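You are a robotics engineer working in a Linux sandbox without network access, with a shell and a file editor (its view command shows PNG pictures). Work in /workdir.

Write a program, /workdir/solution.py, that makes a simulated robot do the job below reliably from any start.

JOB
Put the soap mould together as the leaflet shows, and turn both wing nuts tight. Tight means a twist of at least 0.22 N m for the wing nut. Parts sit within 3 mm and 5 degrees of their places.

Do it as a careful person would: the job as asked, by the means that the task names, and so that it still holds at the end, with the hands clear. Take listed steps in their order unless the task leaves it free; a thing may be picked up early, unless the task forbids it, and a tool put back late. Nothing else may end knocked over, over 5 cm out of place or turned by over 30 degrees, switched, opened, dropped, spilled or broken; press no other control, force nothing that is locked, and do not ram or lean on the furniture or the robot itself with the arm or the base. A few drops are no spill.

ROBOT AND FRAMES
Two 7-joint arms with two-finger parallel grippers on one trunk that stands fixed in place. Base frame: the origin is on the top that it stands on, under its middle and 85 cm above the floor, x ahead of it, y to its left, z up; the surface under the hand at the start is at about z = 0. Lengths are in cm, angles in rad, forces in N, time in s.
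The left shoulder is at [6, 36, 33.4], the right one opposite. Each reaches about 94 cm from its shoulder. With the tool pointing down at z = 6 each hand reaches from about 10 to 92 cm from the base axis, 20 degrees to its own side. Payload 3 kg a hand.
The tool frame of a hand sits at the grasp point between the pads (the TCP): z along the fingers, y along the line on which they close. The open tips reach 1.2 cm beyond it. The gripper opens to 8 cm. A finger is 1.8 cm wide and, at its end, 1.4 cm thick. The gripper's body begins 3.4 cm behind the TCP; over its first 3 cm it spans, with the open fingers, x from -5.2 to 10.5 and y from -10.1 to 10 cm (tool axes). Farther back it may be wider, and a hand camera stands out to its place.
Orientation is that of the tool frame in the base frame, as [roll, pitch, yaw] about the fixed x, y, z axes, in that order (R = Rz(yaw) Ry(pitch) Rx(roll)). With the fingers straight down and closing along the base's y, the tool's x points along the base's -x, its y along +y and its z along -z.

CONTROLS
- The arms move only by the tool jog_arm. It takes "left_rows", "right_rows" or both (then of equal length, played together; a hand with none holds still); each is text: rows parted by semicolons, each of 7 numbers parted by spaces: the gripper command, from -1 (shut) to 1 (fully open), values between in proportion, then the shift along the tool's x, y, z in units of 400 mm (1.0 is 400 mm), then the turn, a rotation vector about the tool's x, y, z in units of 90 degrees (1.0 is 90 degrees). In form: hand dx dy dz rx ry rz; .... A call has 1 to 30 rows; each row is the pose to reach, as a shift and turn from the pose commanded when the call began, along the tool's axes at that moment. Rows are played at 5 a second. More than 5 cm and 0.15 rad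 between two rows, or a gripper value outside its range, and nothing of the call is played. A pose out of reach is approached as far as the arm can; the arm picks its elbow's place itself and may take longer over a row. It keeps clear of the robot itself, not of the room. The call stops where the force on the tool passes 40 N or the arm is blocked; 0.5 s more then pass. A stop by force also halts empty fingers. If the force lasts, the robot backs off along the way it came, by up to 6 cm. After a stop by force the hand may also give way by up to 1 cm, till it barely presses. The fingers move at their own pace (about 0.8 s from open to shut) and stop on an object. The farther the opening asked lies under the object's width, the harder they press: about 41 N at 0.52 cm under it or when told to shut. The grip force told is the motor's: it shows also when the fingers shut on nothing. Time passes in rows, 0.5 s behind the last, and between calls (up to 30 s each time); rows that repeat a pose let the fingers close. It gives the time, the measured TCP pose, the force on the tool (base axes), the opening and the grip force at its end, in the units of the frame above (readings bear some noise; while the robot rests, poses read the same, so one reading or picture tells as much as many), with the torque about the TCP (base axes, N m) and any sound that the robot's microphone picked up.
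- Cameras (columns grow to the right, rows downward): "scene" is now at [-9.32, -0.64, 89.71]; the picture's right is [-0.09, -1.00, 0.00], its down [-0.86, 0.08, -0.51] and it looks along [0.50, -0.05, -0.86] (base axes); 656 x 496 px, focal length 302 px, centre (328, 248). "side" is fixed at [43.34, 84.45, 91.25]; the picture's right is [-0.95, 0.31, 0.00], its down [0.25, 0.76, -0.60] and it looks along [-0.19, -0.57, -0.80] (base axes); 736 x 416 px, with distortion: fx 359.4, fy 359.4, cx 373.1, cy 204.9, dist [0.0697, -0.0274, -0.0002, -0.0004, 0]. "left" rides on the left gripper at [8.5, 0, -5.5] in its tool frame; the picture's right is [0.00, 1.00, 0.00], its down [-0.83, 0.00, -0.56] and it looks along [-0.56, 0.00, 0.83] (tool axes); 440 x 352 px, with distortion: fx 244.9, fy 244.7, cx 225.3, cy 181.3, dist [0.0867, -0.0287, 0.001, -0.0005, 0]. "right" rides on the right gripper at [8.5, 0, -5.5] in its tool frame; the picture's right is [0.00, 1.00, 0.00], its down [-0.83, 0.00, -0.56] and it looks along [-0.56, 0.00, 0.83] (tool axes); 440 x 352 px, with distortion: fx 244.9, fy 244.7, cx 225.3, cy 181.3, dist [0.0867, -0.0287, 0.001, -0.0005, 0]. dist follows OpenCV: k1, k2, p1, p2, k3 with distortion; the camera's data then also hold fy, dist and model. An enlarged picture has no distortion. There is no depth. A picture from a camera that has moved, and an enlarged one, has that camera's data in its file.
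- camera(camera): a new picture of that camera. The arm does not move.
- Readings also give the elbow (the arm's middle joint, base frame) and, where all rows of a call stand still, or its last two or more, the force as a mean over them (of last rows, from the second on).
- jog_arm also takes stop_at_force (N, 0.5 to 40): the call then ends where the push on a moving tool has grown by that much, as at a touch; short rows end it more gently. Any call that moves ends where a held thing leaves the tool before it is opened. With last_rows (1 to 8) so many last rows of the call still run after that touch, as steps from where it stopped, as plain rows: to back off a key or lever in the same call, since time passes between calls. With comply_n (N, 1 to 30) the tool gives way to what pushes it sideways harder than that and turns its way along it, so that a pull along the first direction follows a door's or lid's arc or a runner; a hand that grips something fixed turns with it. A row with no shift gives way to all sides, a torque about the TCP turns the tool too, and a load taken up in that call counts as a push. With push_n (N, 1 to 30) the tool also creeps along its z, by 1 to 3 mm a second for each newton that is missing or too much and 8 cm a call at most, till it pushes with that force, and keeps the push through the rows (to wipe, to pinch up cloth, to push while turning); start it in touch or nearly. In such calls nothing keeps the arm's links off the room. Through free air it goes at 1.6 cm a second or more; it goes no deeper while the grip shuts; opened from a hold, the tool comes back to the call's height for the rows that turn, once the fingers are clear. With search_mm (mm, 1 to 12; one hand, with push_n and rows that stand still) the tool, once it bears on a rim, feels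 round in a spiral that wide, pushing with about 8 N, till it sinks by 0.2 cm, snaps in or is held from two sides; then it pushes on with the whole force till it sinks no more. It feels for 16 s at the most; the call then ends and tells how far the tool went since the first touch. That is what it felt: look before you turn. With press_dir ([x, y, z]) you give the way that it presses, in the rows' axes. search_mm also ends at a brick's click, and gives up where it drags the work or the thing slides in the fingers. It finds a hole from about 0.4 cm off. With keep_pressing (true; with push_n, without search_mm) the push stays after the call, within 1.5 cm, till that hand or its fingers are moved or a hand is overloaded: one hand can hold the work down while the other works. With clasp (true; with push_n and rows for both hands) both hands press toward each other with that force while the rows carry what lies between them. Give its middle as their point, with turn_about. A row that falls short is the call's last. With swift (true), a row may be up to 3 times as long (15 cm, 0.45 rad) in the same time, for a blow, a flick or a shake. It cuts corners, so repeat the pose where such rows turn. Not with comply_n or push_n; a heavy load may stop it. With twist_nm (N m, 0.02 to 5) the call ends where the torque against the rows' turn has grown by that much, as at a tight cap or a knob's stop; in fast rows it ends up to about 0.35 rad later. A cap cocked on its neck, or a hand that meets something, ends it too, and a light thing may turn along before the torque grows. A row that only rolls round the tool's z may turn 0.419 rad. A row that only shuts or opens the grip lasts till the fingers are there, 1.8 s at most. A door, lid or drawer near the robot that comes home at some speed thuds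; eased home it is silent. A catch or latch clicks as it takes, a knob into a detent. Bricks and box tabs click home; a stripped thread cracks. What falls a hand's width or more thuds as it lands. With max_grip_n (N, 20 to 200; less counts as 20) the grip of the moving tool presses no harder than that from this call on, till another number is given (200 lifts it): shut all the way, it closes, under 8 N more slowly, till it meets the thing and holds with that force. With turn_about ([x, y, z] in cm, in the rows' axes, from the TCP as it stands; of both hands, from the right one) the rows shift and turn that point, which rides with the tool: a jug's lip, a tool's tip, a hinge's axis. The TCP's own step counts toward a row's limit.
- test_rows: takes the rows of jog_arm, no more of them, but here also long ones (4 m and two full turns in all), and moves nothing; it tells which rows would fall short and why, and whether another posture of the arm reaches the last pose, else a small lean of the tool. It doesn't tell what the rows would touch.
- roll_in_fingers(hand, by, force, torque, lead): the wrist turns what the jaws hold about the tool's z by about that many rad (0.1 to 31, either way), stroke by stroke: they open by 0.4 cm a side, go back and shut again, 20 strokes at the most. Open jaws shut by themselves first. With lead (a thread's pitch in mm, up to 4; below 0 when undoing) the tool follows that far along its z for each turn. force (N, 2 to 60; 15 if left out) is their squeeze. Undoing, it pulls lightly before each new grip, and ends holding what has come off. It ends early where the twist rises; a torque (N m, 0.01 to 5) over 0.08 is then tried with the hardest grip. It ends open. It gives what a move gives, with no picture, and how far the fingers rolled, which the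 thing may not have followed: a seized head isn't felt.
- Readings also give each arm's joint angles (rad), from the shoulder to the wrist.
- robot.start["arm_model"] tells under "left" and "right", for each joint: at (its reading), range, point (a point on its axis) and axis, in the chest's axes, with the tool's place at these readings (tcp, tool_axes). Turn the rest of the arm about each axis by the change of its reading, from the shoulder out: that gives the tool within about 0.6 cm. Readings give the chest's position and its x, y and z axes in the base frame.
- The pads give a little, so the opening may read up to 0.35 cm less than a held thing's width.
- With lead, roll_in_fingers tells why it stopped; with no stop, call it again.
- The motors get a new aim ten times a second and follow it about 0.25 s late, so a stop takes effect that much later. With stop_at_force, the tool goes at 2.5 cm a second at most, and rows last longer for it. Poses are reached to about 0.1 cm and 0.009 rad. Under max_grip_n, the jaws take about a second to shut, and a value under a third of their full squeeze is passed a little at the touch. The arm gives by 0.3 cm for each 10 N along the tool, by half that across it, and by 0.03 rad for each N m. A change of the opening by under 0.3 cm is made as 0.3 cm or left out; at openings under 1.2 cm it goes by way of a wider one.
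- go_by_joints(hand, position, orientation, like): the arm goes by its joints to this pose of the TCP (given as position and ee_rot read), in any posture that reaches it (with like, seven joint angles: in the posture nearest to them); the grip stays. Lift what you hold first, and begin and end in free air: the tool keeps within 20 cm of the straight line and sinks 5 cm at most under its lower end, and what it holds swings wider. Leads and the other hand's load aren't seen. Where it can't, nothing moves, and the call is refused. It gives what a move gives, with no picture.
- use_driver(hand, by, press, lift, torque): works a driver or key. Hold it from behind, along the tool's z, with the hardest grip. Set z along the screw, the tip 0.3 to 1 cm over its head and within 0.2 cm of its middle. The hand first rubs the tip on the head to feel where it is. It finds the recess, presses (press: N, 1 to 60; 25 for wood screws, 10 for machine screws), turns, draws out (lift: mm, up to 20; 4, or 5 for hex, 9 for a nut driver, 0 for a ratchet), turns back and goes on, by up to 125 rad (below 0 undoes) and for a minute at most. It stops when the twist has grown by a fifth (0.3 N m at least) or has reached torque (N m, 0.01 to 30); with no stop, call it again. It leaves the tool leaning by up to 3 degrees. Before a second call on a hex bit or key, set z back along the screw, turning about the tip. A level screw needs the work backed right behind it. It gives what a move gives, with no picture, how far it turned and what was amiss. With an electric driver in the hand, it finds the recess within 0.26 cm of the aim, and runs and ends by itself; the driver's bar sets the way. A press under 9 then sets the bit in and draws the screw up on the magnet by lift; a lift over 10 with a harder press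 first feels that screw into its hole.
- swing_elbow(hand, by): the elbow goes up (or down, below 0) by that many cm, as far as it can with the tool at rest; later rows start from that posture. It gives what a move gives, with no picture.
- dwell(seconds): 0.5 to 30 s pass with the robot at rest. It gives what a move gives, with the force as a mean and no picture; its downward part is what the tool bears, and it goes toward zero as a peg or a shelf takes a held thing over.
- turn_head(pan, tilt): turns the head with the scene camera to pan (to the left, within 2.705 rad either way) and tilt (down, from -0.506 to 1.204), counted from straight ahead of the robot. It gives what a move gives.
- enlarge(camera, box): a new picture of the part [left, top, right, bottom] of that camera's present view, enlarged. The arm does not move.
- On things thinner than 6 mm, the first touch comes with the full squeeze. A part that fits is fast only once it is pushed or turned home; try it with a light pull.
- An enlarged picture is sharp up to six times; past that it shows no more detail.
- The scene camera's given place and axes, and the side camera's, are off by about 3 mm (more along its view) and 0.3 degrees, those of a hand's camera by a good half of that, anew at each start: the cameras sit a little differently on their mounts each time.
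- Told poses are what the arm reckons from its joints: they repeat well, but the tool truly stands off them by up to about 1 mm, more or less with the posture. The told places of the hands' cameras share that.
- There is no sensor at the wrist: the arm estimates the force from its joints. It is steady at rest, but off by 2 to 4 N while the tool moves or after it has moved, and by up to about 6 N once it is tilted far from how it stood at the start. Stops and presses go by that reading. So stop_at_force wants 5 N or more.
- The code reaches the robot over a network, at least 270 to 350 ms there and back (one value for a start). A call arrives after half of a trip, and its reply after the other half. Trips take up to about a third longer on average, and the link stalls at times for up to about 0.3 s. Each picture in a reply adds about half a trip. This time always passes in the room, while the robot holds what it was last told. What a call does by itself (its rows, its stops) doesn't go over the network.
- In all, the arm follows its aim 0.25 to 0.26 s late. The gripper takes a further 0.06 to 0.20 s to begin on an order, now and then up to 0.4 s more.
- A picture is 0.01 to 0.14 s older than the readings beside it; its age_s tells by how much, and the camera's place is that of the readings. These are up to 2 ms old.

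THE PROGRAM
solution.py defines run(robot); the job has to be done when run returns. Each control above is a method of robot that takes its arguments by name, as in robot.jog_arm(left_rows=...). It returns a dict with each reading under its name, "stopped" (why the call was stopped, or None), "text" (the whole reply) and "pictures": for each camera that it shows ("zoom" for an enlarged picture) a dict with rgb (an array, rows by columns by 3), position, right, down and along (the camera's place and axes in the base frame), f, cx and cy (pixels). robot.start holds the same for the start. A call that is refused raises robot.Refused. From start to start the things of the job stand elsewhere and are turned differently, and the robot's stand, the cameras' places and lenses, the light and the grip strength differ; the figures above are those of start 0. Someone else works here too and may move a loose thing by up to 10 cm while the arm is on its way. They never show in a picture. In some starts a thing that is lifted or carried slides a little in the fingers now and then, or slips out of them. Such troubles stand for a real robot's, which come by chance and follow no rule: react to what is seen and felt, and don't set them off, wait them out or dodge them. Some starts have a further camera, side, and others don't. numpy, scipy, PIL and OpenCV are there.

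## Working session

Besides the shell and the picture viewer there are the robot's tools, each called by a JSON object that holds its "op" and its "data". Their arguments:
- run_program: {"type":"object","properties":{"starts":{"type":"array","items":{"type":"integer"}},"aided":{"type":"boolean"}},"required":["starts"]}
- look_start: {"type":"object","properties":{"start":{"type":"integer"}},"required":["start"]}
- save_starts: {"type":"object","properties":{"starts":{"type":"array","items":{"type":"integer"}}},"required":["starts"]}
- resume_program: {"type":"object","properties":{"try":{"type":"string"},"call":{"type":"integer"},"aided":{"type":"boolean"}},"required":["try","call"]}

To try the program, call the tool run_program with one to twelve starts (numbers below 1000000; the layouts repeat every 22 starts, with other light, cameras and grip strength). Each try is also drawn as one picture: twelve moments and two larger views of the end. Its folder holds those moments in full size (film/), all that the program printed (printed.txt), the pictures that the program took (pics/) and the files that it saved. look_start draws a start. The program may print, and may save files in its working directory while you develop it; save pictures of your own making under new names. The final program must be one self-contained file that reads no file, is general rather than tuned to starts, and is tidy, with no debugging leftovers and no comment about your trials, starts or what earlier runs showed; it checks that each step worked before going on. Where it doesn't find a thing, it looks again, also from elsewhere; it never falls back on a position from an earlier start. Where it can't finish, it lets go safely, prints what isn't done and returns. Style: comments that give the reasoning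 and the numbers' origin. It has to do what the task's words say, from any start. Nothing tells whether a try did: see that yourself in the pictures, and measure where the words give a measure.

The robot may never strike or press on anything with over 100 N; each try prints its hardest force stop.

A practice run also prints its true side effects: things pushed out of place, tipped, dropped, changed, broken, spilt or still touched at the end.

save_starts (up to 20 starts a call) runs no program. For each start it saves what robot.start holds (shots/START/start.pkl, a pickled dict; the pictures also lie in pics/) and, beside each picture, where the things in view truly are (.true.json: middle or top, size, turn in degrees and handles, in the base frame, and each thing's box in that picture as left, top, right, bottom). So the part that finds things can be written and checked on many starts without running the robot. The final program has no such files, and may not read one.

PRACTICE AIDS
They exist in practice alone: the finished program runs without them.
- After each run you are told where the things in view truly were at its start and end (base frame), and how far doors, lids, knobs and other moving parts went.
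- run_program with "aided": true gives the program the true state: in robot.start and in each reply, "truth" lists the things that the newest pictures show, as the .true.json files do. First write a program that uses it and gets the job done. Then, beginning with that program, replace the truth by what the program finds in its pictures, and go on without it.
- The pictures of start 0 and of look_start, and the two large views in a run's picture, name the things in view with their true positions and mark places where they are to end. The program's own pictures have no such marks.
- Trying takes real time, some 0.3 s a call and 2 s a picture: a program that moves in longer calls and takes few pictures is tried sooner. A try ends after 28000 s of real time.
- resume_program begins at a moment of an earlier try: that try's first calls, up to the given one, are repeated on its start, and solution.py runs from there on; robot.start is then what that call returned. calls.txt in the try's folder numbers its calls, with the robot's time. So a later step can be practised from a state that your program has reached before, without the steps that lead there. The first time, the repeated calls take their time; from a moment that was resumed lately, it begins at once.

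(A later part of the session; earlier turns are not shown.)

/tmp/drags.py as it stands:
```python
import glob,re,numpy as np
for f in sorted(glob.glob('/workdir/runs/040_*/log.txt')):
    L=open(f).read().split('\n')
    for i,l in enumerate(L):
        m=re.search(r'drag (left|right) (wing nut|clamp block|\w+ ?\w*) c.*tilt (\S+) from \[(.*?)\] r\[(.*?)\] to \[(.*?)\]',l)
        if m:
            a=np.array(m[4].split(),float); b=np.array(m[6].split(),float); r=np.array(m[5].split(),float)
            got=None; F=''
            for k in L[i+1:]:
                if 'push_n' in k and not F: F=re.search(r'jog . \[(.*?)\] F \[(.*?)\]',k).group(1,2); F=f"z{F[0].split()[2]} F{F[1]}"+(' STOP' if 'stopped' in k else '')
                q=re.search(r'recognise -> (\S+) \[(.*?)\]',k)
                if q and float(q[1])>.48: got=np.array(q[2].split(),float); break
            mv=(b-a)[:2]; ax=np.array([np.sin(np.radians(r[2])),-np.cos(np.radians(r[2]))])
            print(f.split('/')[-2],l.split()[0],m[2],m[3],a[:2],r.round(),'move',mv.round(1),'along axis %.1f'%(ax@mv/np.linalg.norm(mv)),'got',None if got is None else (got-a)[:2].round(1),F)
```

{"op": "run_program", "data": {"starts": [89,45,111,133,115,108,126,105]}}

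```text
start 89: the program ran to its end; ended at 1056 s after 554 calls; force stops 0; side effects: none; picture: runs/040_start89/film.png
truly, at the start (base frame, cm): mould side middle [33.3, 23.8, 3.7], turned 0.0 degrees; mould side middle [33.3, 16.0, 3.7], turned 0.0 degrees; long divider middle [33.3, 19.9, 3.7], turned 0.0 degrees; mould end middle [25.0, -30.9, 3.1], turned -88.0 degrees; mould end middle [35.3, -22.0, 3.4], turned 0.0 degrees; cross divider middle [35.3, -24.9, 3.4], turned 0.0 degrees; cross divider middle [35.3, -27.6, 3.4], turned 0.0 degrees; cross divider middle [35.3, -30.3, 3.4], turned 0.0 degrees; clamp block middle [23.1, 8.1, 3.6], turned -90.0 degrees; clamp block middle [23.6, -9.2, 3.6], turned -35.0 degrees; wing nut middle [42.8, -17.9, 1.7], turned -23.0 degrees; wing nut middle [24.8, -16.6, 1.7], turned 2.0 degrees; sprayer pump handle middle [63.0, 2.0, 24.1], slid to 0.0 (shut 0.0, open 9.0); sprayer trigger button middle [63.0, -3.8, 21.0], slid to -0.0 (shut 0.0, open 0.4); shutter crank middle [70.1, -28.0, 38.4], turned to 0.0 degrees (shut 0.0, open 360.0); grater drum middle [38.0, -43.0, 13.5], turned to 0.0 degrees (shut 0.0, open 360.0)
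truly, at the end (base frame, cm): mould side middle [30.9, -1.9, 4.6], turned 89.0 degrees; mould side middle [42.5, -2.0, 4.6], turned -91.0 degrees; long divider middle [36.7, -1.9, 4.6], turned -90.0 degrees; mould end middle [36.7, -10.8, 4.9], turned 0.0 degrees; mould end middle [36.9, 6.9, 4.9], turned 180.0 degrees; cross divider middle [36.8, -2.0, 4.9], turned -1.0 degrees; cross divider middle [36.8, 2.3, 4.9], turned 0.0 degrees; cross divider middle [36.6, -6.2, 4.9], turned 180.0 degrees; clamp block middle [36.8, -12.7, 5.4], turned -91.0 degrees; clamp block middle [36.9, 8.9, 5.4], turned 90.0 degrees; wing nut middle [36.7, -13.3, 9.1], turned -56.0 degrees; wing nut middle [36.8, 9.5, 9.1], turned -95.0 degrees; water pitcher middle [28.6, 74.0, 8.5], turned -125.0 degrees; detergent pump middle [64.0, 73.0, 22.9], slid to -0.0 (shut 0.0, open 1.3); softener pump middle [64.0, 59.0, 22.9], slid to -0.0 (shut 0.0, open 1.3); grater drum middle [38.0, -43.0, 13.5], turned to 0.0 degrees (shut 0.0, open 360.0)
truly, parts that move: sprayer pump handle slides from 0 (shut) to 90 (open) mm: 0 at the start, 0 to 0 on the way, 0 at the end; sprayer trigger button slides from 0 (shut) to 4 (open) mm: -0 at the start, -0 to -0 on the way, -0 at the end; shutter crank turns from 0 (shut) to 360 (open) degrees: 0 at the start, 0 to 0 on the way, 0 at the end; grater drum turns from 0 (shut) to 360 (open) degrees: 0 at the start, 0 to 0 on the way, 0 at the end; stain spray trigger turns from 0 (shut) to 18 (open) degrees: -0 at the start, -0 to -0 on the way, -0 at the end; soap flaker crank turns from 0 (shut) to 360 (open) degrees: 0 at the start, 0 to 0 on the way, 0 at the end; flake drawer slides from 0 (shut) to 80 (open) mm: 0 at the start, 0 to 0 on the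 way, 0 at the end; detergent pump slides from 0 (shut) to 13 (open) mm: -0 at the start, -0 to -0 on the way, -0 at the end
The mould is together and both wing nuts are tight.
calls 552 t 1056.1 cpu 110 MB 297

start 45: the program ran to its end; ended at 1031 s after 541 calls; force stops 0; side effects: none; picture: runs/040_start45/film.png
truly, at the start (base frame, cm): mould side middle [33.3, 23.8, 3.7], turned 0.0 degrees; mould side middle [33.3, 16.0, 3.7], turned 0.0 degrees; long divider middle [33.3, 19.9, 3.7], turned 0.0 degrees; mould end middle [25.0, -30.9, 3.1], turned -88.0 degrees; mould end middle [35.3, -22.0, 3.4], turned 0.0 degrees; cross divider middle [35.3, -24.9, 3.4], turned 0.0 degrees; cross divider middle [35.3, -27.6, 3.4], turned 0.0 degrees; cross divider middle [35.3, -30.3, 3.4], turned 0.0 degrees; clamp block middle [23.1, 8.2, 3.6], turned -90.0 degrees; clamp block middle [23.6, -9.2, 3.6], turned -35.0 degrees; wing nut middle [42.8, -17.9, 1.7], turned -23.0 degrees; wing nut middle [24.8, -16.6, 1.7], turned 2.0 degrees; sprayer pump handle middle [63.0, 2.0, 24.1], slid to 0.0 (shut 0.0, open 9.0); sprayer trigger button middle [63.0, -3.8, 21.0], slid to -0.0 (shut 0.0, open 0.4); pressure sprayer middle [63.0, 1.3, 10.5], turned 90.0 degrees; stain spray trigger middle [50.3, 15.3, 18.3], turned to -0.0 degrees (shut 0.0, open 18.0)
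truly, at the end (base frame, cm): mould side middle [30.8, -1.9, 4.6], turned 90.0 degrees; mould side middle [42.4, -1.9, 4.6], turned -90.0 degrees; long divider middle [36.7, -1.9, 4.6], turned -90.0 degrees; mould end middle [36.6, -10.7, 4.9], turned 0.0 degrees; mould end middle [36.7, 6.9, 4.9], turned 180.0 degrees; cross divider middle [36.7, -1.9, 4.9], turned 0.0 degrees; cross divider middle [36.7, 2.3, 4.9], turned 0.0 degrees; cross divider middle [36.6, -6.1, 4.9], turned 180.0 degrees; clamp block middle [36.7, -12.6, 5.4], turned -90.0 degrees; clamp block middle [36.7, 8.9, 5.4], turned 90.0 degrees; wing nut middle [36.6, -13.3, 9.1], turned -101.0 degrees; wing nut middle [36.7, 9.5, 9.1], turned -106.0 degrees; water pitcher middle [28.6, 74.0, 8.5], turned -125.0 degrees; hand-crank washer lid middle [52.8, 100.0, 24.0], turned to -0.0 degrees (shut 0.0, open 100.0); detergent pump middle [64.0, 73.0, 22.9], slid to -0.0 (shut 0.0, open 1.3); softener pump middle [64.0, 59.0, 22.9], slid to -0.0 (shut 0.0, open 1.3)
truly, parts that move: sprayer pump handle slides from 0 (shut) to 90 (open) mm: 0 at the start, 0 to 0 on the way, 0 at the end; sprayer trigger button slides from 0 (shut) to 4 (open) mm: -0 at the start, -0 to -0 on the way, -0 at the end; stain spray trigger turns from 0 (shut) to 18 (open) degrees: -0 at the start, -0 to -0 on the way, -0 at the end; grater drum turns from 0 (shut) to 360 (open) degrees: 0 at the start, 0 to 0 on the way, 0 at the end; soap flaker crank turns from 0 (shut) to 360 (open) degrees: 0 at the start, 0 to 0 on the way, 0 at the end; flake drawer slides from 0 (shut) to 80 (open) mm: 0 at the start, 0 to 0 on the way, 0 at the end; softener pump slides from 0 (shut) to 13 (open) mm: -0 at the start, -0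 to -0 on the way, -0 at the end; hand-crank washer lid turns from 0 (shut) to 100 (open) degrees: -0 at the start, -0 to -0 on the way, -0 at the end
The mould is together and both wing nuts are tight.
calls 540 t 1031.2 cpu 101 MB 298

start 111: the program ran to its end; ended at 1152 s after 566 calls; force stops 0; side effects: none; picture: runs/040_start111/film.png
truly, at the start (base frame, cm): mould side middle [33.3, 23.8, 3.7], turned 0.0 degrees; mould side middle [33.3, 16.0, 3.7], turned 0.0 degrees; long divider middle [33.3, 19.9, 3.7], turned 0.0 degrees; mould end middle [25.0, -30.9, 3.1], turned -88.0 degrees; mould end middle [35.3, -22.0, 3.4], turned 0.0 degrees; cross divider middle [35.3, -24.9, 3.4], turned 0.0 degrees; cross divider middle [35.3, -27.6, 3.4], turned 0.0 degrees; cross divider middle [35.3, -30.3, 3.4], turned 0.0 degrees; clamp block middle [23.1, 8.1, 3.6], turned -90.0 degrees; clamp block middle [23.6, -9.2, 3.6], turned -35.0 degrees; wing nut middle [42.8, -17.9, 1.7], turned -23.0 degrees; wing nut middle [24.8, -16.6, 1.7], turned 2.0 degrees; sprayer pump handle middle [63.0, 2.0, 24.1], slid to 0.0 (shut 0.0, open 9.0); sprayer trigger button middle [63.0, -3.8, 21.0], slid to -0.0 (shut 0.0, open 0.4); shutter crank middle [70.1, -28.0, 38.4], turned to 0.0 degrees (shut 0.0, open 360.0); stain spray trigger middle [50.3, 15.3, 18.3], turned to -0.0 degrees (shut 0.0, open 18.0)
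truly, at the end (base frame, cm): mould side middle [30.8, -1.6, 4.6], turned 90.0 degrees; mould side middle [42.4, -1.7, 4.6], turned -90.0 degrees; long divider middle [36.6, -1.7, 4.6], turned -90.0 degrees; mould end middle [36.5, -10.4, 4.9], turned 0.0 degrees; mould end middle [36.6, 7.2, 4.9], turned 180.0 degrees; cross divider middle [36.5, -1.7, 4.9], turned 0.0 degrees; cross divider middle [36.6, 2.6, 4.9], turned 0.0 degrees; cross divider middle [36.5, -5.9, 4.9], turned 180.0 degrees; clamp block middle [36.6, -12.4, 5.4], turned -90.0 degrees; clamp block middle [36.7, 9.1, 5.4], turned 90.0 degrees; wing nut middle [36.6, -13.1, 9.1], turned -78.0 degrees; wing nut middle [36.7, 9.7, 9.1], turned -94.0 degrees; water pitcher middle [28.6, 74.0, 8.5], turned -125.0 degrees; hand-crank washer lid middle [52.8, 100.0, 24.0], turned to -0.0 degrees (shut 0.0, open 100.0); detergent pump middle [64.0, 73.0, 22.9], slid to -0.0 (shut 0.0, open 1.3); softener pump middle [64.0, 59.0, 22.9], slid to -0.0 (shut 0.0, open 1.3)
truly, parts that move: sprayer pump handle slides from 0 (shut) to 90 (open) mm: 0 at the start, 0 to 0 on the way, 0 at the end; sprayer trigger button slides from 0 (shut) to 4 (open) mm: -0 at the start, -0 to -0 on the way, -0 at the end; shutter crank turns from 0 (shut) to 360 (open) degrees: 0 at the start, 0 to 0 on the way, 0 at the end; stain spray trigger turns from 0 (shut) to 18 (open) degrees: -0 at the start, -0 to -0 on the way, -0 at the end; grater drum turns from 0 (shut) to 360 (open) degrees: 0 at the start, 0 to 0 on the way, 0 at the end; soap flaker crank turns from 0 (shut) to 360 (open) degrees: 0 at the start, 0 to 0 on the way, 0 at the end; flake drawer slides from 0 (shut) to 80 (open) mm: 0 at the start, 0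 to 0 on the way, 0 at the end; hand-crank washer lid turns from 0 (shut) to 100 (open) degrees: -0 at the start, -0 to -0 on the way, -0 at the end
The mould is together and both wing nuts are tight.
calls 565 t 1151.7 cpu 108 MB 299

start 133: the program ran to its end; ended at 1105 s after 565 calls; force stops 0; side effects: none; picture: runs/040_start133/film.png
truly, at the start (base frame, cm): mould side middle [33.3, 23.8, 3.7], turned 0.0 degrees; mould side middle [33.3, 16.0, 3.7], turned 0.0 degrees; long divider middle [33.3, 19.9, 3.7], turned 0.0 degrees; mould end middle [25.0, -30.9, 3.1], turned -88.0 degrees; mould end middle [35.3, -22.0, 3.4], turned 0.0 degrees; cross divider middle [35.3, -24.9, 3.4], turned 0.0 degrees; cross divider middle [35.3, -27.6, 3.4], turned 0.0 degrees; cross divider middle [35.3, -30.3, 3.4], turned 0.0 degrees; clamp block middle [23.1, 8.1, 3.6], turned -90.0 degrees; clamp block middle [23.6, -9.2, 3.6], turned -35.0 degrees; wing nut middle [42.8, -17.9, 1.7], turned -23.0 degrees; wing nut middle [24.8, -16.6, 1.7], turned 2.0 degrees; sprayer pump handle middle [63.0, 2.0, 24.1], slid to 0.0 (shut 0.0, open 9.0); stain spray trigger middle [50.3, 15.3, 18.3], turned to -0.0 degrees (shut 0.0, open 18.0); sprayer trigger button middle [63.0, -3.8, 21.0], slid to -0.0 (shut 0.0, open 0.4); stain spray middle [53.5, 15.8, 11.8], turned -170.0 degrees
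truly, at the end (base frame, cm): mould side middle [30.8, -1.7, 4.6], turned 90.0 degrees; mould side middle [42.4, -1.7, 4.6], turned -90.0 degrees; long divider middle [36.6, -1.7, 4.6], turned -90.0 degrees; mould end middle [36.6, -10.5, 4.9], turned 0.0 degrees; mould end middle [36.5, 7.1, 4.9], turned 179.0 degrees; cross divider middle [36.6, -1.6, 4.9], turned 0.0 degrees; cross divider middle [36.6, 2.5, 4.9], turned 0.0 degrees; cross divider middle [36.6, -5.9, 4.9], turned 180.0 degrees; clamp block middle [36.6, -12.4, 5.4], turned -90.0 degrees; clamp block middle [36.6, 9.1, 5.4], turned 90.0 degrees; wing nut middle [36.6, -13.1, 9.1], turned -118.0 degrees; wing nut middle [36.7, 9.7, 9.1], turned -108.0 degrees; water pitcher middle [28.6, 74.0, 8.5], turned -125.0 degrees; softener pump middle [64.0, 59.0, 22.9], slid to -0.0 (shut 0.0, open 1.3); grater drum middle [38.0, -43.0, 13.5], turned to 0.0 degrees (shut 0.0, open 360.0)
truly, parts that move: sprayer pump handle slides from 0 (shut) to 90 (open) mm: 0 at the start, 0 to 0 on the way, 0 at the end; stain spray trigger turns from 0 (shut) to 18 (open) degrees: -0 at the start, -0 to -0 on the way, -0 at the end; sprayer trigger button slides from 0 (shut) to 4 (open) mm: -0 at the start, -0 to -0 on the way, -0 at the end; grater drum turns from 0 (shut) to 360 (open) degrees: 0 at the start, 0 to 0 on the way, 0 at the end; soap flaker crank turns from 0 (shut) to 360 (open) degrees: 0 at the start, 0 to 0 on the way, 0 at the end; flake drawer slides from 0 (shut) to 80 (open) mm: 0 at the start, 0 to 0 on the way, 0 at the end; softener pump slides from 0 (shut) to 13 (open) mm: -0 at the start, -0 to -0 on the way, -0 at the end
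The mould is together and both wing nuts are tight.
calls 565 t 1104.8 cpu 109 MB 298

start 115: the program ran to its end; ended at 1027 s after 543 calls; force stops 0; side effects: none; picture: runs/040_start115/film.png
truly, at the start (base frame, cm): mould side middle [33.3, 23.8, 3.7], turned 0.0 degrees; mould side middle [33.3, 16.0, 3.7], turned 0.0 degrees; long divider middle [33.3, 19.9, 3.7], turned 0.0 degrees; mould end middle [35.3, -18.7, 3.4], turned 0.0 degrees; mould end middle [35.3, -22.0, 3.4], turned 0.0 degrees; cross divider middle [35.3, -24.9, 3.4], turned 0.0 degrees; cross divider middle [35.3, -27.6, 3.4], turned 0.0 degrees; cross divider middle [35.3, -30.3, 3.4], turned 0.0 degrees; clamp block middle [23.1, 8.2, 3.6], turned -90.0 degrees; clamp block middle [23.1, 0.2, 3.6], turned -90.0 degrees; wing nut middle [19.0, -25.4, 0.8], turned 171.0 degrees; wing nut middle [23.9, -10.0, 1.7], turned -8.0 degrees; sprayer pump handle middle [63.0, 2.0, 24.1], slid to 0.0 (shut 0.0, open 9.0); shutter crank middle [70.1, -28.0, 38.4], turned to 0.0 degrees (shut 0.0, open 360.0); sprayer vent button middle [66.4, 2.0, 19.0], slid to -0.0 (shut 0.0, open 0.4); stain spray trigger middle [50.3, 15.3, 18.3], turned to -0.0 degrees (shut 0.0, open 18.0)
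truly, at the end (base frame, cm): mould side middle [30.8, -1.9, 4.6], turned 90.0 degrees; mould side middle [42.4, -1.9, 4.6], turned -90.0 degrees; long divider middle [36.6, -1.9, 4.6], turned -90.0 degrees; mould end middle [36.6, 6.9, 4.9], turned 180.0 degrees; mould end middle [36.5, -10.7, 4.9], turned 0.0 degrees; cross divider middle [36.6, -1.9, 4.9], turned -1.0 degrees; cross divider middle [36.6, 2.3, 4.9], turned 0.0 degrees; cross divider middle [36.5, -6.2, 4.9], turned 180.0 degrees; clamp block middle [36.6, 8.8, 5.4], turned 90.0 degrees; clamp block middle [36.7, -12.6, 5.4], turned -90.0 degrees; wing nut middle [36.6, -13.2, 9.1], turned -114.0 degrees; wing nut middle [36.7, 9.6, 9.1], turned -111.0 degrees; water pitcher middle [28.6, 74.0, 8.5], turned -125.0 degrees; hand-crank washer lid middle [52.8, 100.0, 24.0], turned to -0.0 degrees (shut 0.0, open 100.0); detergent pump middle [64.0, 73.0, 22.9], slid to -0.0 (shut 0.0, open 1.3); softener pump middle [64.0, 59.0, 22.9], slid to -0.0 (shut 0.0, open 1.3)
truly, parts that move: sprayer pump handle slides from 0 (shut) to 90 (open) mm: 0 at the start, 0 to 0 on the way, 0 at the end; shutter crank turns from 0 (shut) to 360 (open) degrees: 0 at the start, 0 to 0 on the way, 0 at the end; sprayer vent button slides from 0 (shut) to 4 (open) mm: -0 at the start, -0 to -0 on the way, -0 at the end; stain spray trigger turns from 0 (shut) to 18 (open) degrees: -0 at the start, -0 to -0 on the way, -0 at the end; sprayer trigger button slides from 0 (shut) to 4 (open) mm: -0 at the start, -0 to -0 on the way, -0 at the end; soap flaker crank turns from 0 (shut) to 360 (open) degrees: 0 at the start, 0 to 0 on the way, 0 at the end; grater drum turns from 0 (shut) to 360 (open) degrees: 0 at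 the start, 0 to 0 on the way, 0 at the end; hand-crank washer lid turns from 0 (shut) to 100 (open) degrees: -0 at the start, -0 to -0 on the way, -0 at the end
The mould is together and both wing nuts are tight.
calls 542 t 1027.2 cpu 102 MB 298

start 108: the program ran to its end; ended at 990 s after 515 calls; force stops 0; side effects: none; picture: runs/040_start108/film.png
truly, at the start (base frame, cm): mould side middle [28.3, 33.8, 3.7], turned 0.0 degrees; mould side middle [28.3, 26.0, 3.7], turned 0.0 degrees; long divider middle [28.3, 29.9, 3.7], turned 0.0 degrees; mould end middle [30.3, -8.7, 3.4], turned 0.0 degrees; mould end middle [19.5, -18.9, 3.1], turned -82.0 degrees; cross divider middle [30.3, -14.9, 3.4], turned 0.0 degrees; cross divider middle [30.3, -17.6, 3.4], turned 0.0 degrees; cross divider middle [30.3, -20.3, 3.4], turned 0.0 degrees; clamp block middle [18.1, 18.2, 3.6], turned -90.0 degrees; clamp block middle [18.1, 10.2, 3.6], turned -90.0 degrees; wing nut middle [14.0, -16.4, 1.0], turned -156.0 degrees; wing nut middle [18.1, -5.2, 2.0], turned -90.0 degrees; stain spray trigger middle [45.3, 25.3, 18.3], turned to -0.0 degrees (shut 0.0, open 18.0); shutter crank middle [65.1, -18.0, 38.4], turned to 0.0 degrees (shut 0.0, open 360.0); sprayer pump handle middle [58.0, 12.0, 24.1], slid to 0.0 (shut 0.0, open 9.0); stain spray middle [48.5, 25.8, 11.8], turned -170.0 degrees
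truly, at the end (base frame, cm): mould side middle [25.9, 8.3, 4.6], turned 90.0 degrees; mould side middle [37.5, 8.2, 4.6], turned -90.0 degrees; long divider middle [31.7, 8.3, 4.6], turned -91.0 degrees; mould end middle [31.7, 17.1, 4.9], turned 0.0 degrees; mould end middle [31.7, -0.5, 4.9], turned 180.0 degrees; cross divider middle [31.8, 8.3, 4.9], turned 0.0 degrees; cross divider middle [31.8, 12.4, 4.9], turned 180.0 degrees; cross divider middle [31.7, 4.1, 4.9], turned 180.0 degrees; clamp block middle [31.8, 19.0, 5.4], turned 90.0 degrees; clamp block middle [31.7, -2.5, 5.4], turned -90.0 degrees; wing nut middle [31.7, -3.1, 9.1], turned -105.0 degrees; wing nut middle [31.8, 19.7, 9.1], turned -11.0 degrees; softener pump middle [59.0, 69.0, 22.9], slid to -0.0 (shut 0.0, open 1.3); detergent pump middle [59.0, 83.0, 22.9], slid to -0.0 (shut 0.0, open 1.3); water pitcher middle [23.6, 84.0, 8.5], turned -125.0 degrees; soap mould leaflet middle [42.4, 57.8, 13.3], turned -90.0 degrees
truly, parts that move: stain spray trigger turns from 0 (shut) to 18 (open) degrees: -0 at the start, -0 to -0 on the way, -0 at the end; shutter crank turns from 0 (shut) to 360 (open) degrees: 0 at the start, 0 to 0 on the way, 0 at the end; sprayer pump handle slides from 0 (shut) to 90 (open) mm: 0 at the start, 0 to 0 on the way, 0 at the end; sprayer trigger button slides from 0 (shut) to 4 (open) mm: -0 at the start, -0 to -0 on the way, -0 at the end; sprayer vent button slides from 0 (shut) to 4 (open) mm: -0 at the start, -0 to -0 on the way, -0 at the end; soap flaker crank turns from 0 (shut) to 360 (open) degrees: 0 at the start, 0 to 0 on the way, 0 at the end; grater drum turns from 0 (shut) to 360 (open) degrees: 0 at the start, 0 to 0 on the way, 0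 at the end; flake drawer slides from 0 (shut) to 80 (open) mm: 0 at the start, 0 to 0 on the way, 0 at the end
The mould is together and both wing nuts are tight.
calls 515 t 990.0 cpu 67 MB 299

start 126: the program ran to its end; ended at 1090 s after 555 calls; force stops 0; side effects: none; picture: runs/040_start126/film.png
truly, at the start (base frame, cm): mould side middle [28.3, 28.8, 3.7], turned 0.0 degrees; mould side middle [28.3, 21.0, 3.7], turned 0.0 degrees; long divider middle [28.3, 24.9, 3.7], turned 0.0 degrees; mould end middle [30.3, -13.7, 3.4], turned 0.0 degrees; mould end middle [30.3, -17.0, 3.4], turned 0.0 degrees; cross divider middle [30.3, -19.9, 3.4], turned 0.0 degrees; cross divider middle [30.3, -22.6, 3.4], turned 0.0 degrees; cross divider middle [30.3, -25.3, 3.4], turned 0.0 degrees; clamp block middle [18.1, 13.1, 3.6], turned -90.0 degrees; clamp block middle [18.1, 5.1, 3.6], turned -90.0 degrees; wing nut middle [14.5, -7.6, 1.0], turned 82.0 degrees; wing nut middle [18.9, -27.0, 1.7], turned -15.0 degrees; stain spray trigger middle [45.3, 20.3, 18.3], turned to -0.0 degrees (shut 0.0, open 18.0); sprayer pump handle middle [58.0, 7.0, 24.1], slid to 0.0 (shut 0.0, open 9.0); shutter crank middle [65.1, -23.0, 38.4], turned to 0.0 degrees (shut 0.0, open 360.0); battery charger plug middle [70.7, -19.0, 14.0], turned -90.0 degrees
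truly, at the end (base frame, cm): mould side middle [25.9, 3.3, 4.6], turned 89.0 degrees; mould side middle [37.5, 3.2, 4.6], turned -91.0 degrees; long divider middle [31.7, 3.3, 4.6], turned -91.0 degrees; mould end middle [31.8, 12.0, 4.9], turned 180.0 degrees; mould end middle [31.6, -5.5, 4.9], turned -1.0 degrees; cross divider middle [31.7, 3.3, 4.9], turned -1.0 degrees; cross divider middle [31.8, 7.5, 4.9], turned 179.0 degrees; cross divider middle [31.7, -1.0, 4.9], turned 179.0 degrees; clamp block middle [31.8, 14.0, 5.4], turned 90.0 degrees; clamp block middle [31.7, -7.6, 5.4], turned -90.0 degrees; wing nut middle [31.6, -8.2, 9.1], turned 70.0 degrees; wing nut middle [31.8, 14.6, 9.1], turned -169.0 degrees; detergent pump middle [59.1, 78.0, 22.9], slid to -0.0 (shut 0.0, open 1.3); softener pump middle [59.0, 64.0, 22.9], slid to -0.0 (shut 0.0, open 1.3); water pitcher middle [23.6, 79.0, 8.5], turned -125.0 degrees; hand-crank washer lid middle [47.8, 105.0, 24.0], turned to -0.0 degrees (shut 0.0, open 100.0)
truly, parts that move: stain spray trigger turns from 0 (shut) to 18 (open) degrees: -0 at the start, -0 to -0 on the way, -0 at the end; sprayer pump handle slides from 0 (shut) to 90 (open) mm: 0 at the start, 0 to 0 on the way, 0 at the end; shutter crank turns from 0 (shut) to 360 (open) degrees: 0 at the start, 0 to 0 on the way, 0 at the end; sprayer trigger button slides from 0 (shut) to 4 (open) mm: -0 at the start, -0 to -0 on the way, -0 at the end; soap flaker crank turns from 0 (shut) to 360 (open) degrees: 0 at the start, 0 to 0 on the way, 0 at the end; grater drum turns from 0 (shut) to 360 (open) degrees: 0 at the start, 0 to 0 on the way, 0 at the end; flake drawer slides from 0 (shut) to 80 (open) mm: 0 at the start, 0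 to 0 on the way, 0 at the end; softener pump slides from 0 (shut) to 13 (open) mm: -0 at the start, -0 to -0 on the way, -0 at the end
The mould is together and both wing nuts are tight.
calls 548 t 1089.5 cpu 91 MB 299

start 105: the program ran to its end; ended at 1071 s after 563 calls; force stops 1, the hardest at 47 N; side effects: none; picture: runs/040_start105/film.png
truly, at the start (base frame, cm): mould side middle [33.3, 23.8, 3.7], turned 0.0 degrees; mould side middle [33.3, 16.0, 3.7], turned 0.0 degrees; long divider middle [33.3, 19.9, 3.7], turned 0.0 degrees; mould end middle [35.3, -18.7, 3.4], turned 0.0 degrees; mould end middle [35.3, -22.0, 3.4], turned 0.0 degrees; cross divider middle [35.3, -24.9, 3.4], turned 0.0 degrees; cross divider middle [35.3, -27.6, 3.4], turned 0.0 degrees; cross divider middle [35.3, -30.3, 3.4], turned 0.0 degrees; clamp block middle [23.1, 8.1, 3.6], turned -90.0 degrees; clamp block middle [23.1, 0.1, 3.6], turned -90.0 degrees; wing nut middle [19.1, -7.7, 0.8], turned 5.0 degrees; wing nut middle [19.2, -21.5, 1.0], turned -93.0 degrees; rechargeable battery middle [49.8, -22.0, 2.5], turned -90.0 degrees; stain spray trigger middle [50.3, 15.3, 18.3], turned to -0.0 degrees (shut 0.0, open 18.0); rechargeable battery middle [51.0, -19.0, 2.5], turned -90.0 degrees; sprayer vent button middle [66.4, 2.0, 19.0], slid to -0.0 (shut 0.0, open 0.4)
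truly, at the end (base frame, cm): mould side middle [31.0, -1.8, 4.6], turned 90.0 degrees; mould side middle [42.6, -1.9, 4.6], turned -90.0 degrees; long divider middle [36.8, -1.9, 4.6], turned -90.0 degrees; mould end middle [36.9, 7.0, 4.9], turned 180.0 degrees; mould end middle [36.7, -10.7, 4.9], turned 0.0 degrees; cross divider middle [36.8, -1.9, 4.9], turned 0.0 degrees; cross divider middle [36.9, 2.3, 4.9], turned 0.0 degrees; cross divider middle [36.8, -6.1, 4.9], turned 179.0 degrees; clamp block middle [36.9, 8.9, 5.4], turned 89.0 degrees; clamp block middle [36.7, -12.6, 5.4], turned -90.0 degrees; wing nut middle [36.8, 9.6, 9.1], turned -108.0 degrees; wing nut middle [36.7, -13.2, 9.1], turned -115.0 degrees; water pitcher middle [28.6, 74.0, 8.5], turned -125.0 degrees; hand-crank washer lid middle [52.8, 100.0, 24.0], turned to -0.0 degrees (shut 0.0, open 100.0); detergent pump middle [64.0, 73.0, 22.9], slid to -0.0 (shut 0.0, open 1.3); softener pump middle [64.0, 59.0, 22.9], slid to -0.0 (shut 0.0, open 1.3)
truly, parts that move: stain spray trigger turns from 0 (shut) to 18 (open) degrees: -0 at the start, -0 to -0 on the way, -0 at the end; sprayer vent button slides from 0 (shut) to 4 (open) mm: -0 at the start, -0 to -0 on the way, -0 at the end; grater drum turns from 0 (shut) to 360 (open) degrees: 0 at the start, 0 to 0 on the way, 0 at the end; shutter crank turns from 0 (shut) to 360 (open) degrees: 0 at the start, 0 to 0 on the way, 0 at the end; soap flaker crank turns from 0 (shut) to 360 (open) degrees: 0 at the start, 0 to 0 on the way, 0 at the end; softener pump slides from 0 (shut) to 13 (open) mm: -0 at the start, -0 to -0 on the way, -0 at the end; hand-crank washer lid turns from 0 (shut) to 100 (open) degrees: -0 at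 the start, -0 to -0 on the way, -0 at the end; detergent pump slides from 0 (shut) to 13 (open) mm: -0 at the start, -0 to -0 on the way, -0 at the end
The mould is together and both wing nuts are tight.
calls 563 t 1071.3 cpu 119 MB 298
```

```bash
cd /workdir
sed -i 's/03\[2-7\]_/040_/' /tmp/drags.py; python /tmp/drags.py; for s in 89 45 111 133 115 108 126 105; do echo "== $s"; P="SETBACK|drag [lr]|Error|File|limit|NONE" W=200 dev/lg 040_start$s | grep -v plan_detour; done
```

```text
040_start111 398 wing nut 0->0 [  6.43 -15.32] [ 90.  16. -22.] move [ 0. -6.] along axis 0.9 got [-0.1 -0.8] z2.13 F-0.3 10.7 10.8
040_start111 411 wing nut 0->0 [  6.32 -16.1 ] [123.   0.  -2.] move [ 0. -6.] along axis 1.0 got [ 0.7 -0.9] z2.98 F 1.3 -0.3  0.  STOP
040_start115 405 wing nut -10->-10 [-17.95 -24.75] [ 90.  16. 171.] move [-3.   5.2] along axis 0.8 got [-3.2  5. ] z2.59 F 2.7 -2.8  7.5
040_start126 429 wing nut 30->30 [-18.18 -10.82] [80. -0. 83.] move [-3.  -5.2] along axis -0.4 got [-0.2 -4.4] z2.18 F-0.6 -0.2  0. 
040_start133 393 wing nut 10->10 [  6.55 -15.17] [ 90.  16. -22.] move [ 0. -6.] along axis 0.9 got [ 0.5 -1.1] z2.86 F 0.   1.  -0.3 STOP
040_start45 384 wing nut 0->0 [  6.52 -15.46] [ 90.  16. -22.] move [-0. -6.] along axis 0.9 got [-0.4 -5.7] z3.14 F-0.9  3.2  8.7
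040_start89 385 wing nut 10->10 [  6.46 -15.2 ] [ 90.  16. -22.] move [ 0. -6.] along axis 0.9 got [-0.2 -0.3] z2.28 F 0.2  8.9 10.3
040_start89 398 wing nut 0->0 [  6.31 -15.46] [123.  -0.  -2.] move [ 0. -6.] along axis 1.0 got [ 0.6 -6.4] z3. F0.4 3.7 5.2
== 89
 385 705.4 drag left nut c-4.0 at[-0.41 1.46 0.61] w2.00 tilt 10->10 from [ 6.46 -15.2 1.75] r[ 90. 16. -22.1] to [ 6.48 -21.2 1.75] r[ 90. 16. -22.1]
 393 735.2 recover SETBACK the nut got away from under the fingers
 398 742.8 drag left nut c-5.8 at[ 0. 1.26 -0.22] w2.00 tilt 0->0 from [ 6.31 -15.46 2.28] r[123. -0. -1.6] to [ 6.32 -21.46 2.28] r[123. -0. -1.6]
 447 855.7 recover SETBACK the nut is not in the fingers
== 45
 384 712.6 drag left nut c-4.6 at[-0.41 1.44 0.6 ] w2.00 tilt 0->0 from [ 6.52 -15.46 1.75] r[ 90. 16. -22.2] to [ 6.51 -21.46 1.75] r[ 90. 16. -22.2]
== 111
 398 801.1 drag left nut c-4.4 at[-0.41 1.44 0.6 ] w2.00 tilt 0->0 from [ 6.43 -15.32 1.72] r[ 90. 16. -22.5] to [ 6.43 -21.32 1.72] r[ 90. 16. -22.5]
 406 825.7 recover SETBACK the nut got away from under the fingers
 411 831.8 drag left nut c-6.3 at[ 0. 1.26 -0.22] w2.00 tilt 0->0 from [ 6.32 -16.1 2.25] r[123. 0. -1.9] to [ 6.32 -22.1 2.25] r[123. 0. -1.9]
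== 133
 393 746.3 drag left nut c-4.2 at[-0.41 1.46 0.61] w2.00 tilt 10->10 from [ 6.55 -15.17 1.73] r[ 90. 16. -22.3] to [ 6.57 -21.17 1.73] r[ 90. 16. -22.3]
 437 846.7 recover SETBACK the nut is not in the fingers
== 115
 405 749.4 drag left nut c-8.8 at[-0.42 1.46 0.61] w2.00 tilt -10->-10 from [-17.95 -24.75 0.86] r[ 90. 16. 171.3] to [-20.95 -19.56 0.86] r[ 90. 16. 171.3]
== 108
== 126
 429 837.7 drag left nut c-9.9 at[0.02 1.6 0.97] w2.00 tilt 30->30 from [-18.18 -10.82 0.84] r[79.7 -0.4 82.6] to [-21.17 -16.02 0.84] r[79.7 -0.4 82.6]
== 105
 270 486.4 . jog l [18.83 -7.41 2.47] F [-1.2 -0.9 3.9] M [-0.17 0.05 0.22] w 1.17 stopped in row 1 (left hand): the force on the tool passed its limit at 47 N (the readings 
```

```bash
cd /workdir && ls dev dev/src && wc -l dev/src/* && cat dev/build.sh && dev/lg 040_start105 255 285
```

```text
dev:
build.sh
cache_0.pkl
cache_1.pkl
cache_12.pkl
cache_13.pkl
cache_15.pkl
cache_16.pkl
cache_18.pkl
cache_2.pkl
cache_3.pkl
cache_5.pkl
cache_6.pkl
cache_7.pkl
cache_9.pkl
ds.py
e1.py
ed.py
h1.py
hooks.py
lg
lib.py
loose.pkl
m.py
m1.py
m2.py
m3.py
m4.py
m5.py
m6.py
m7.py
mc.py
mk.py
mock0.py
p1.py
p2.py
par
pl.py
py
q1.py
q2.py
q3.py
q4.py
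r1.py
r2.py
r3.py
r4.py
show.py
src
src_bak_037
t1.py
t2.py
tile.py
tp.py
trace.py
u.py
x0.py
x1.py
x2.py

dev/src:
00_head.py
10_geometry.py
20_shapes.py
25_bench.py
30_vision.py
35_search.py
40_chain.py
50_arm.py
55_eyes.py
60_plans.py
70_hands.py
80_job.py
    23 dev/src/00_head.py
    78 dev/src/10_geometry.py
   193 dev/src/20_shapes.py
   104 dev/src/25_bench.py
   161 dev/src/30_vision.py
   208 dev/src/35_search.py
   107 dev/src/40_chain.py
   263 dev/src/50_arm.py
   120 dev/src/55_eyes.py
   391 dev/src/60_plans.py
   323 dev/src/70_hands.py
   224 dev/src/80_job.py
  2195 total
#!/bin/bash
# build.sh [extra file appended]
cd /workdir; cat dev/src/*.py > dev/lib.py; cat dev/lib.py $@ > solution.py
 262 439.6 take left nut c17.5 at[0.25 1.43 0.73] w1.46 tilt 6->6 from [-17.58 -4.9 0.84] r[ 90. -16. 4.6] to [-13. -13.97 1.74] r[ 90. -16. 0.1]
 271 487.8 set_down [-13. -13.97 1.74] r[ 90. -16. 0.1]
 284 506.0 recognise -> 0.68 [-11.67 -14.05 1.53] r[87.8 17. -2.8] 0.9s
 284 506.0 take left nut c11.2 at[-0.21 0.73 1.98] w4.05 tilt 40->-30 from [-11.69 -14.08 1.74] r[90. 16. -2.2] to [-12.65 -21. 1.21] r[ 19.3 5.4 -105. ]
```

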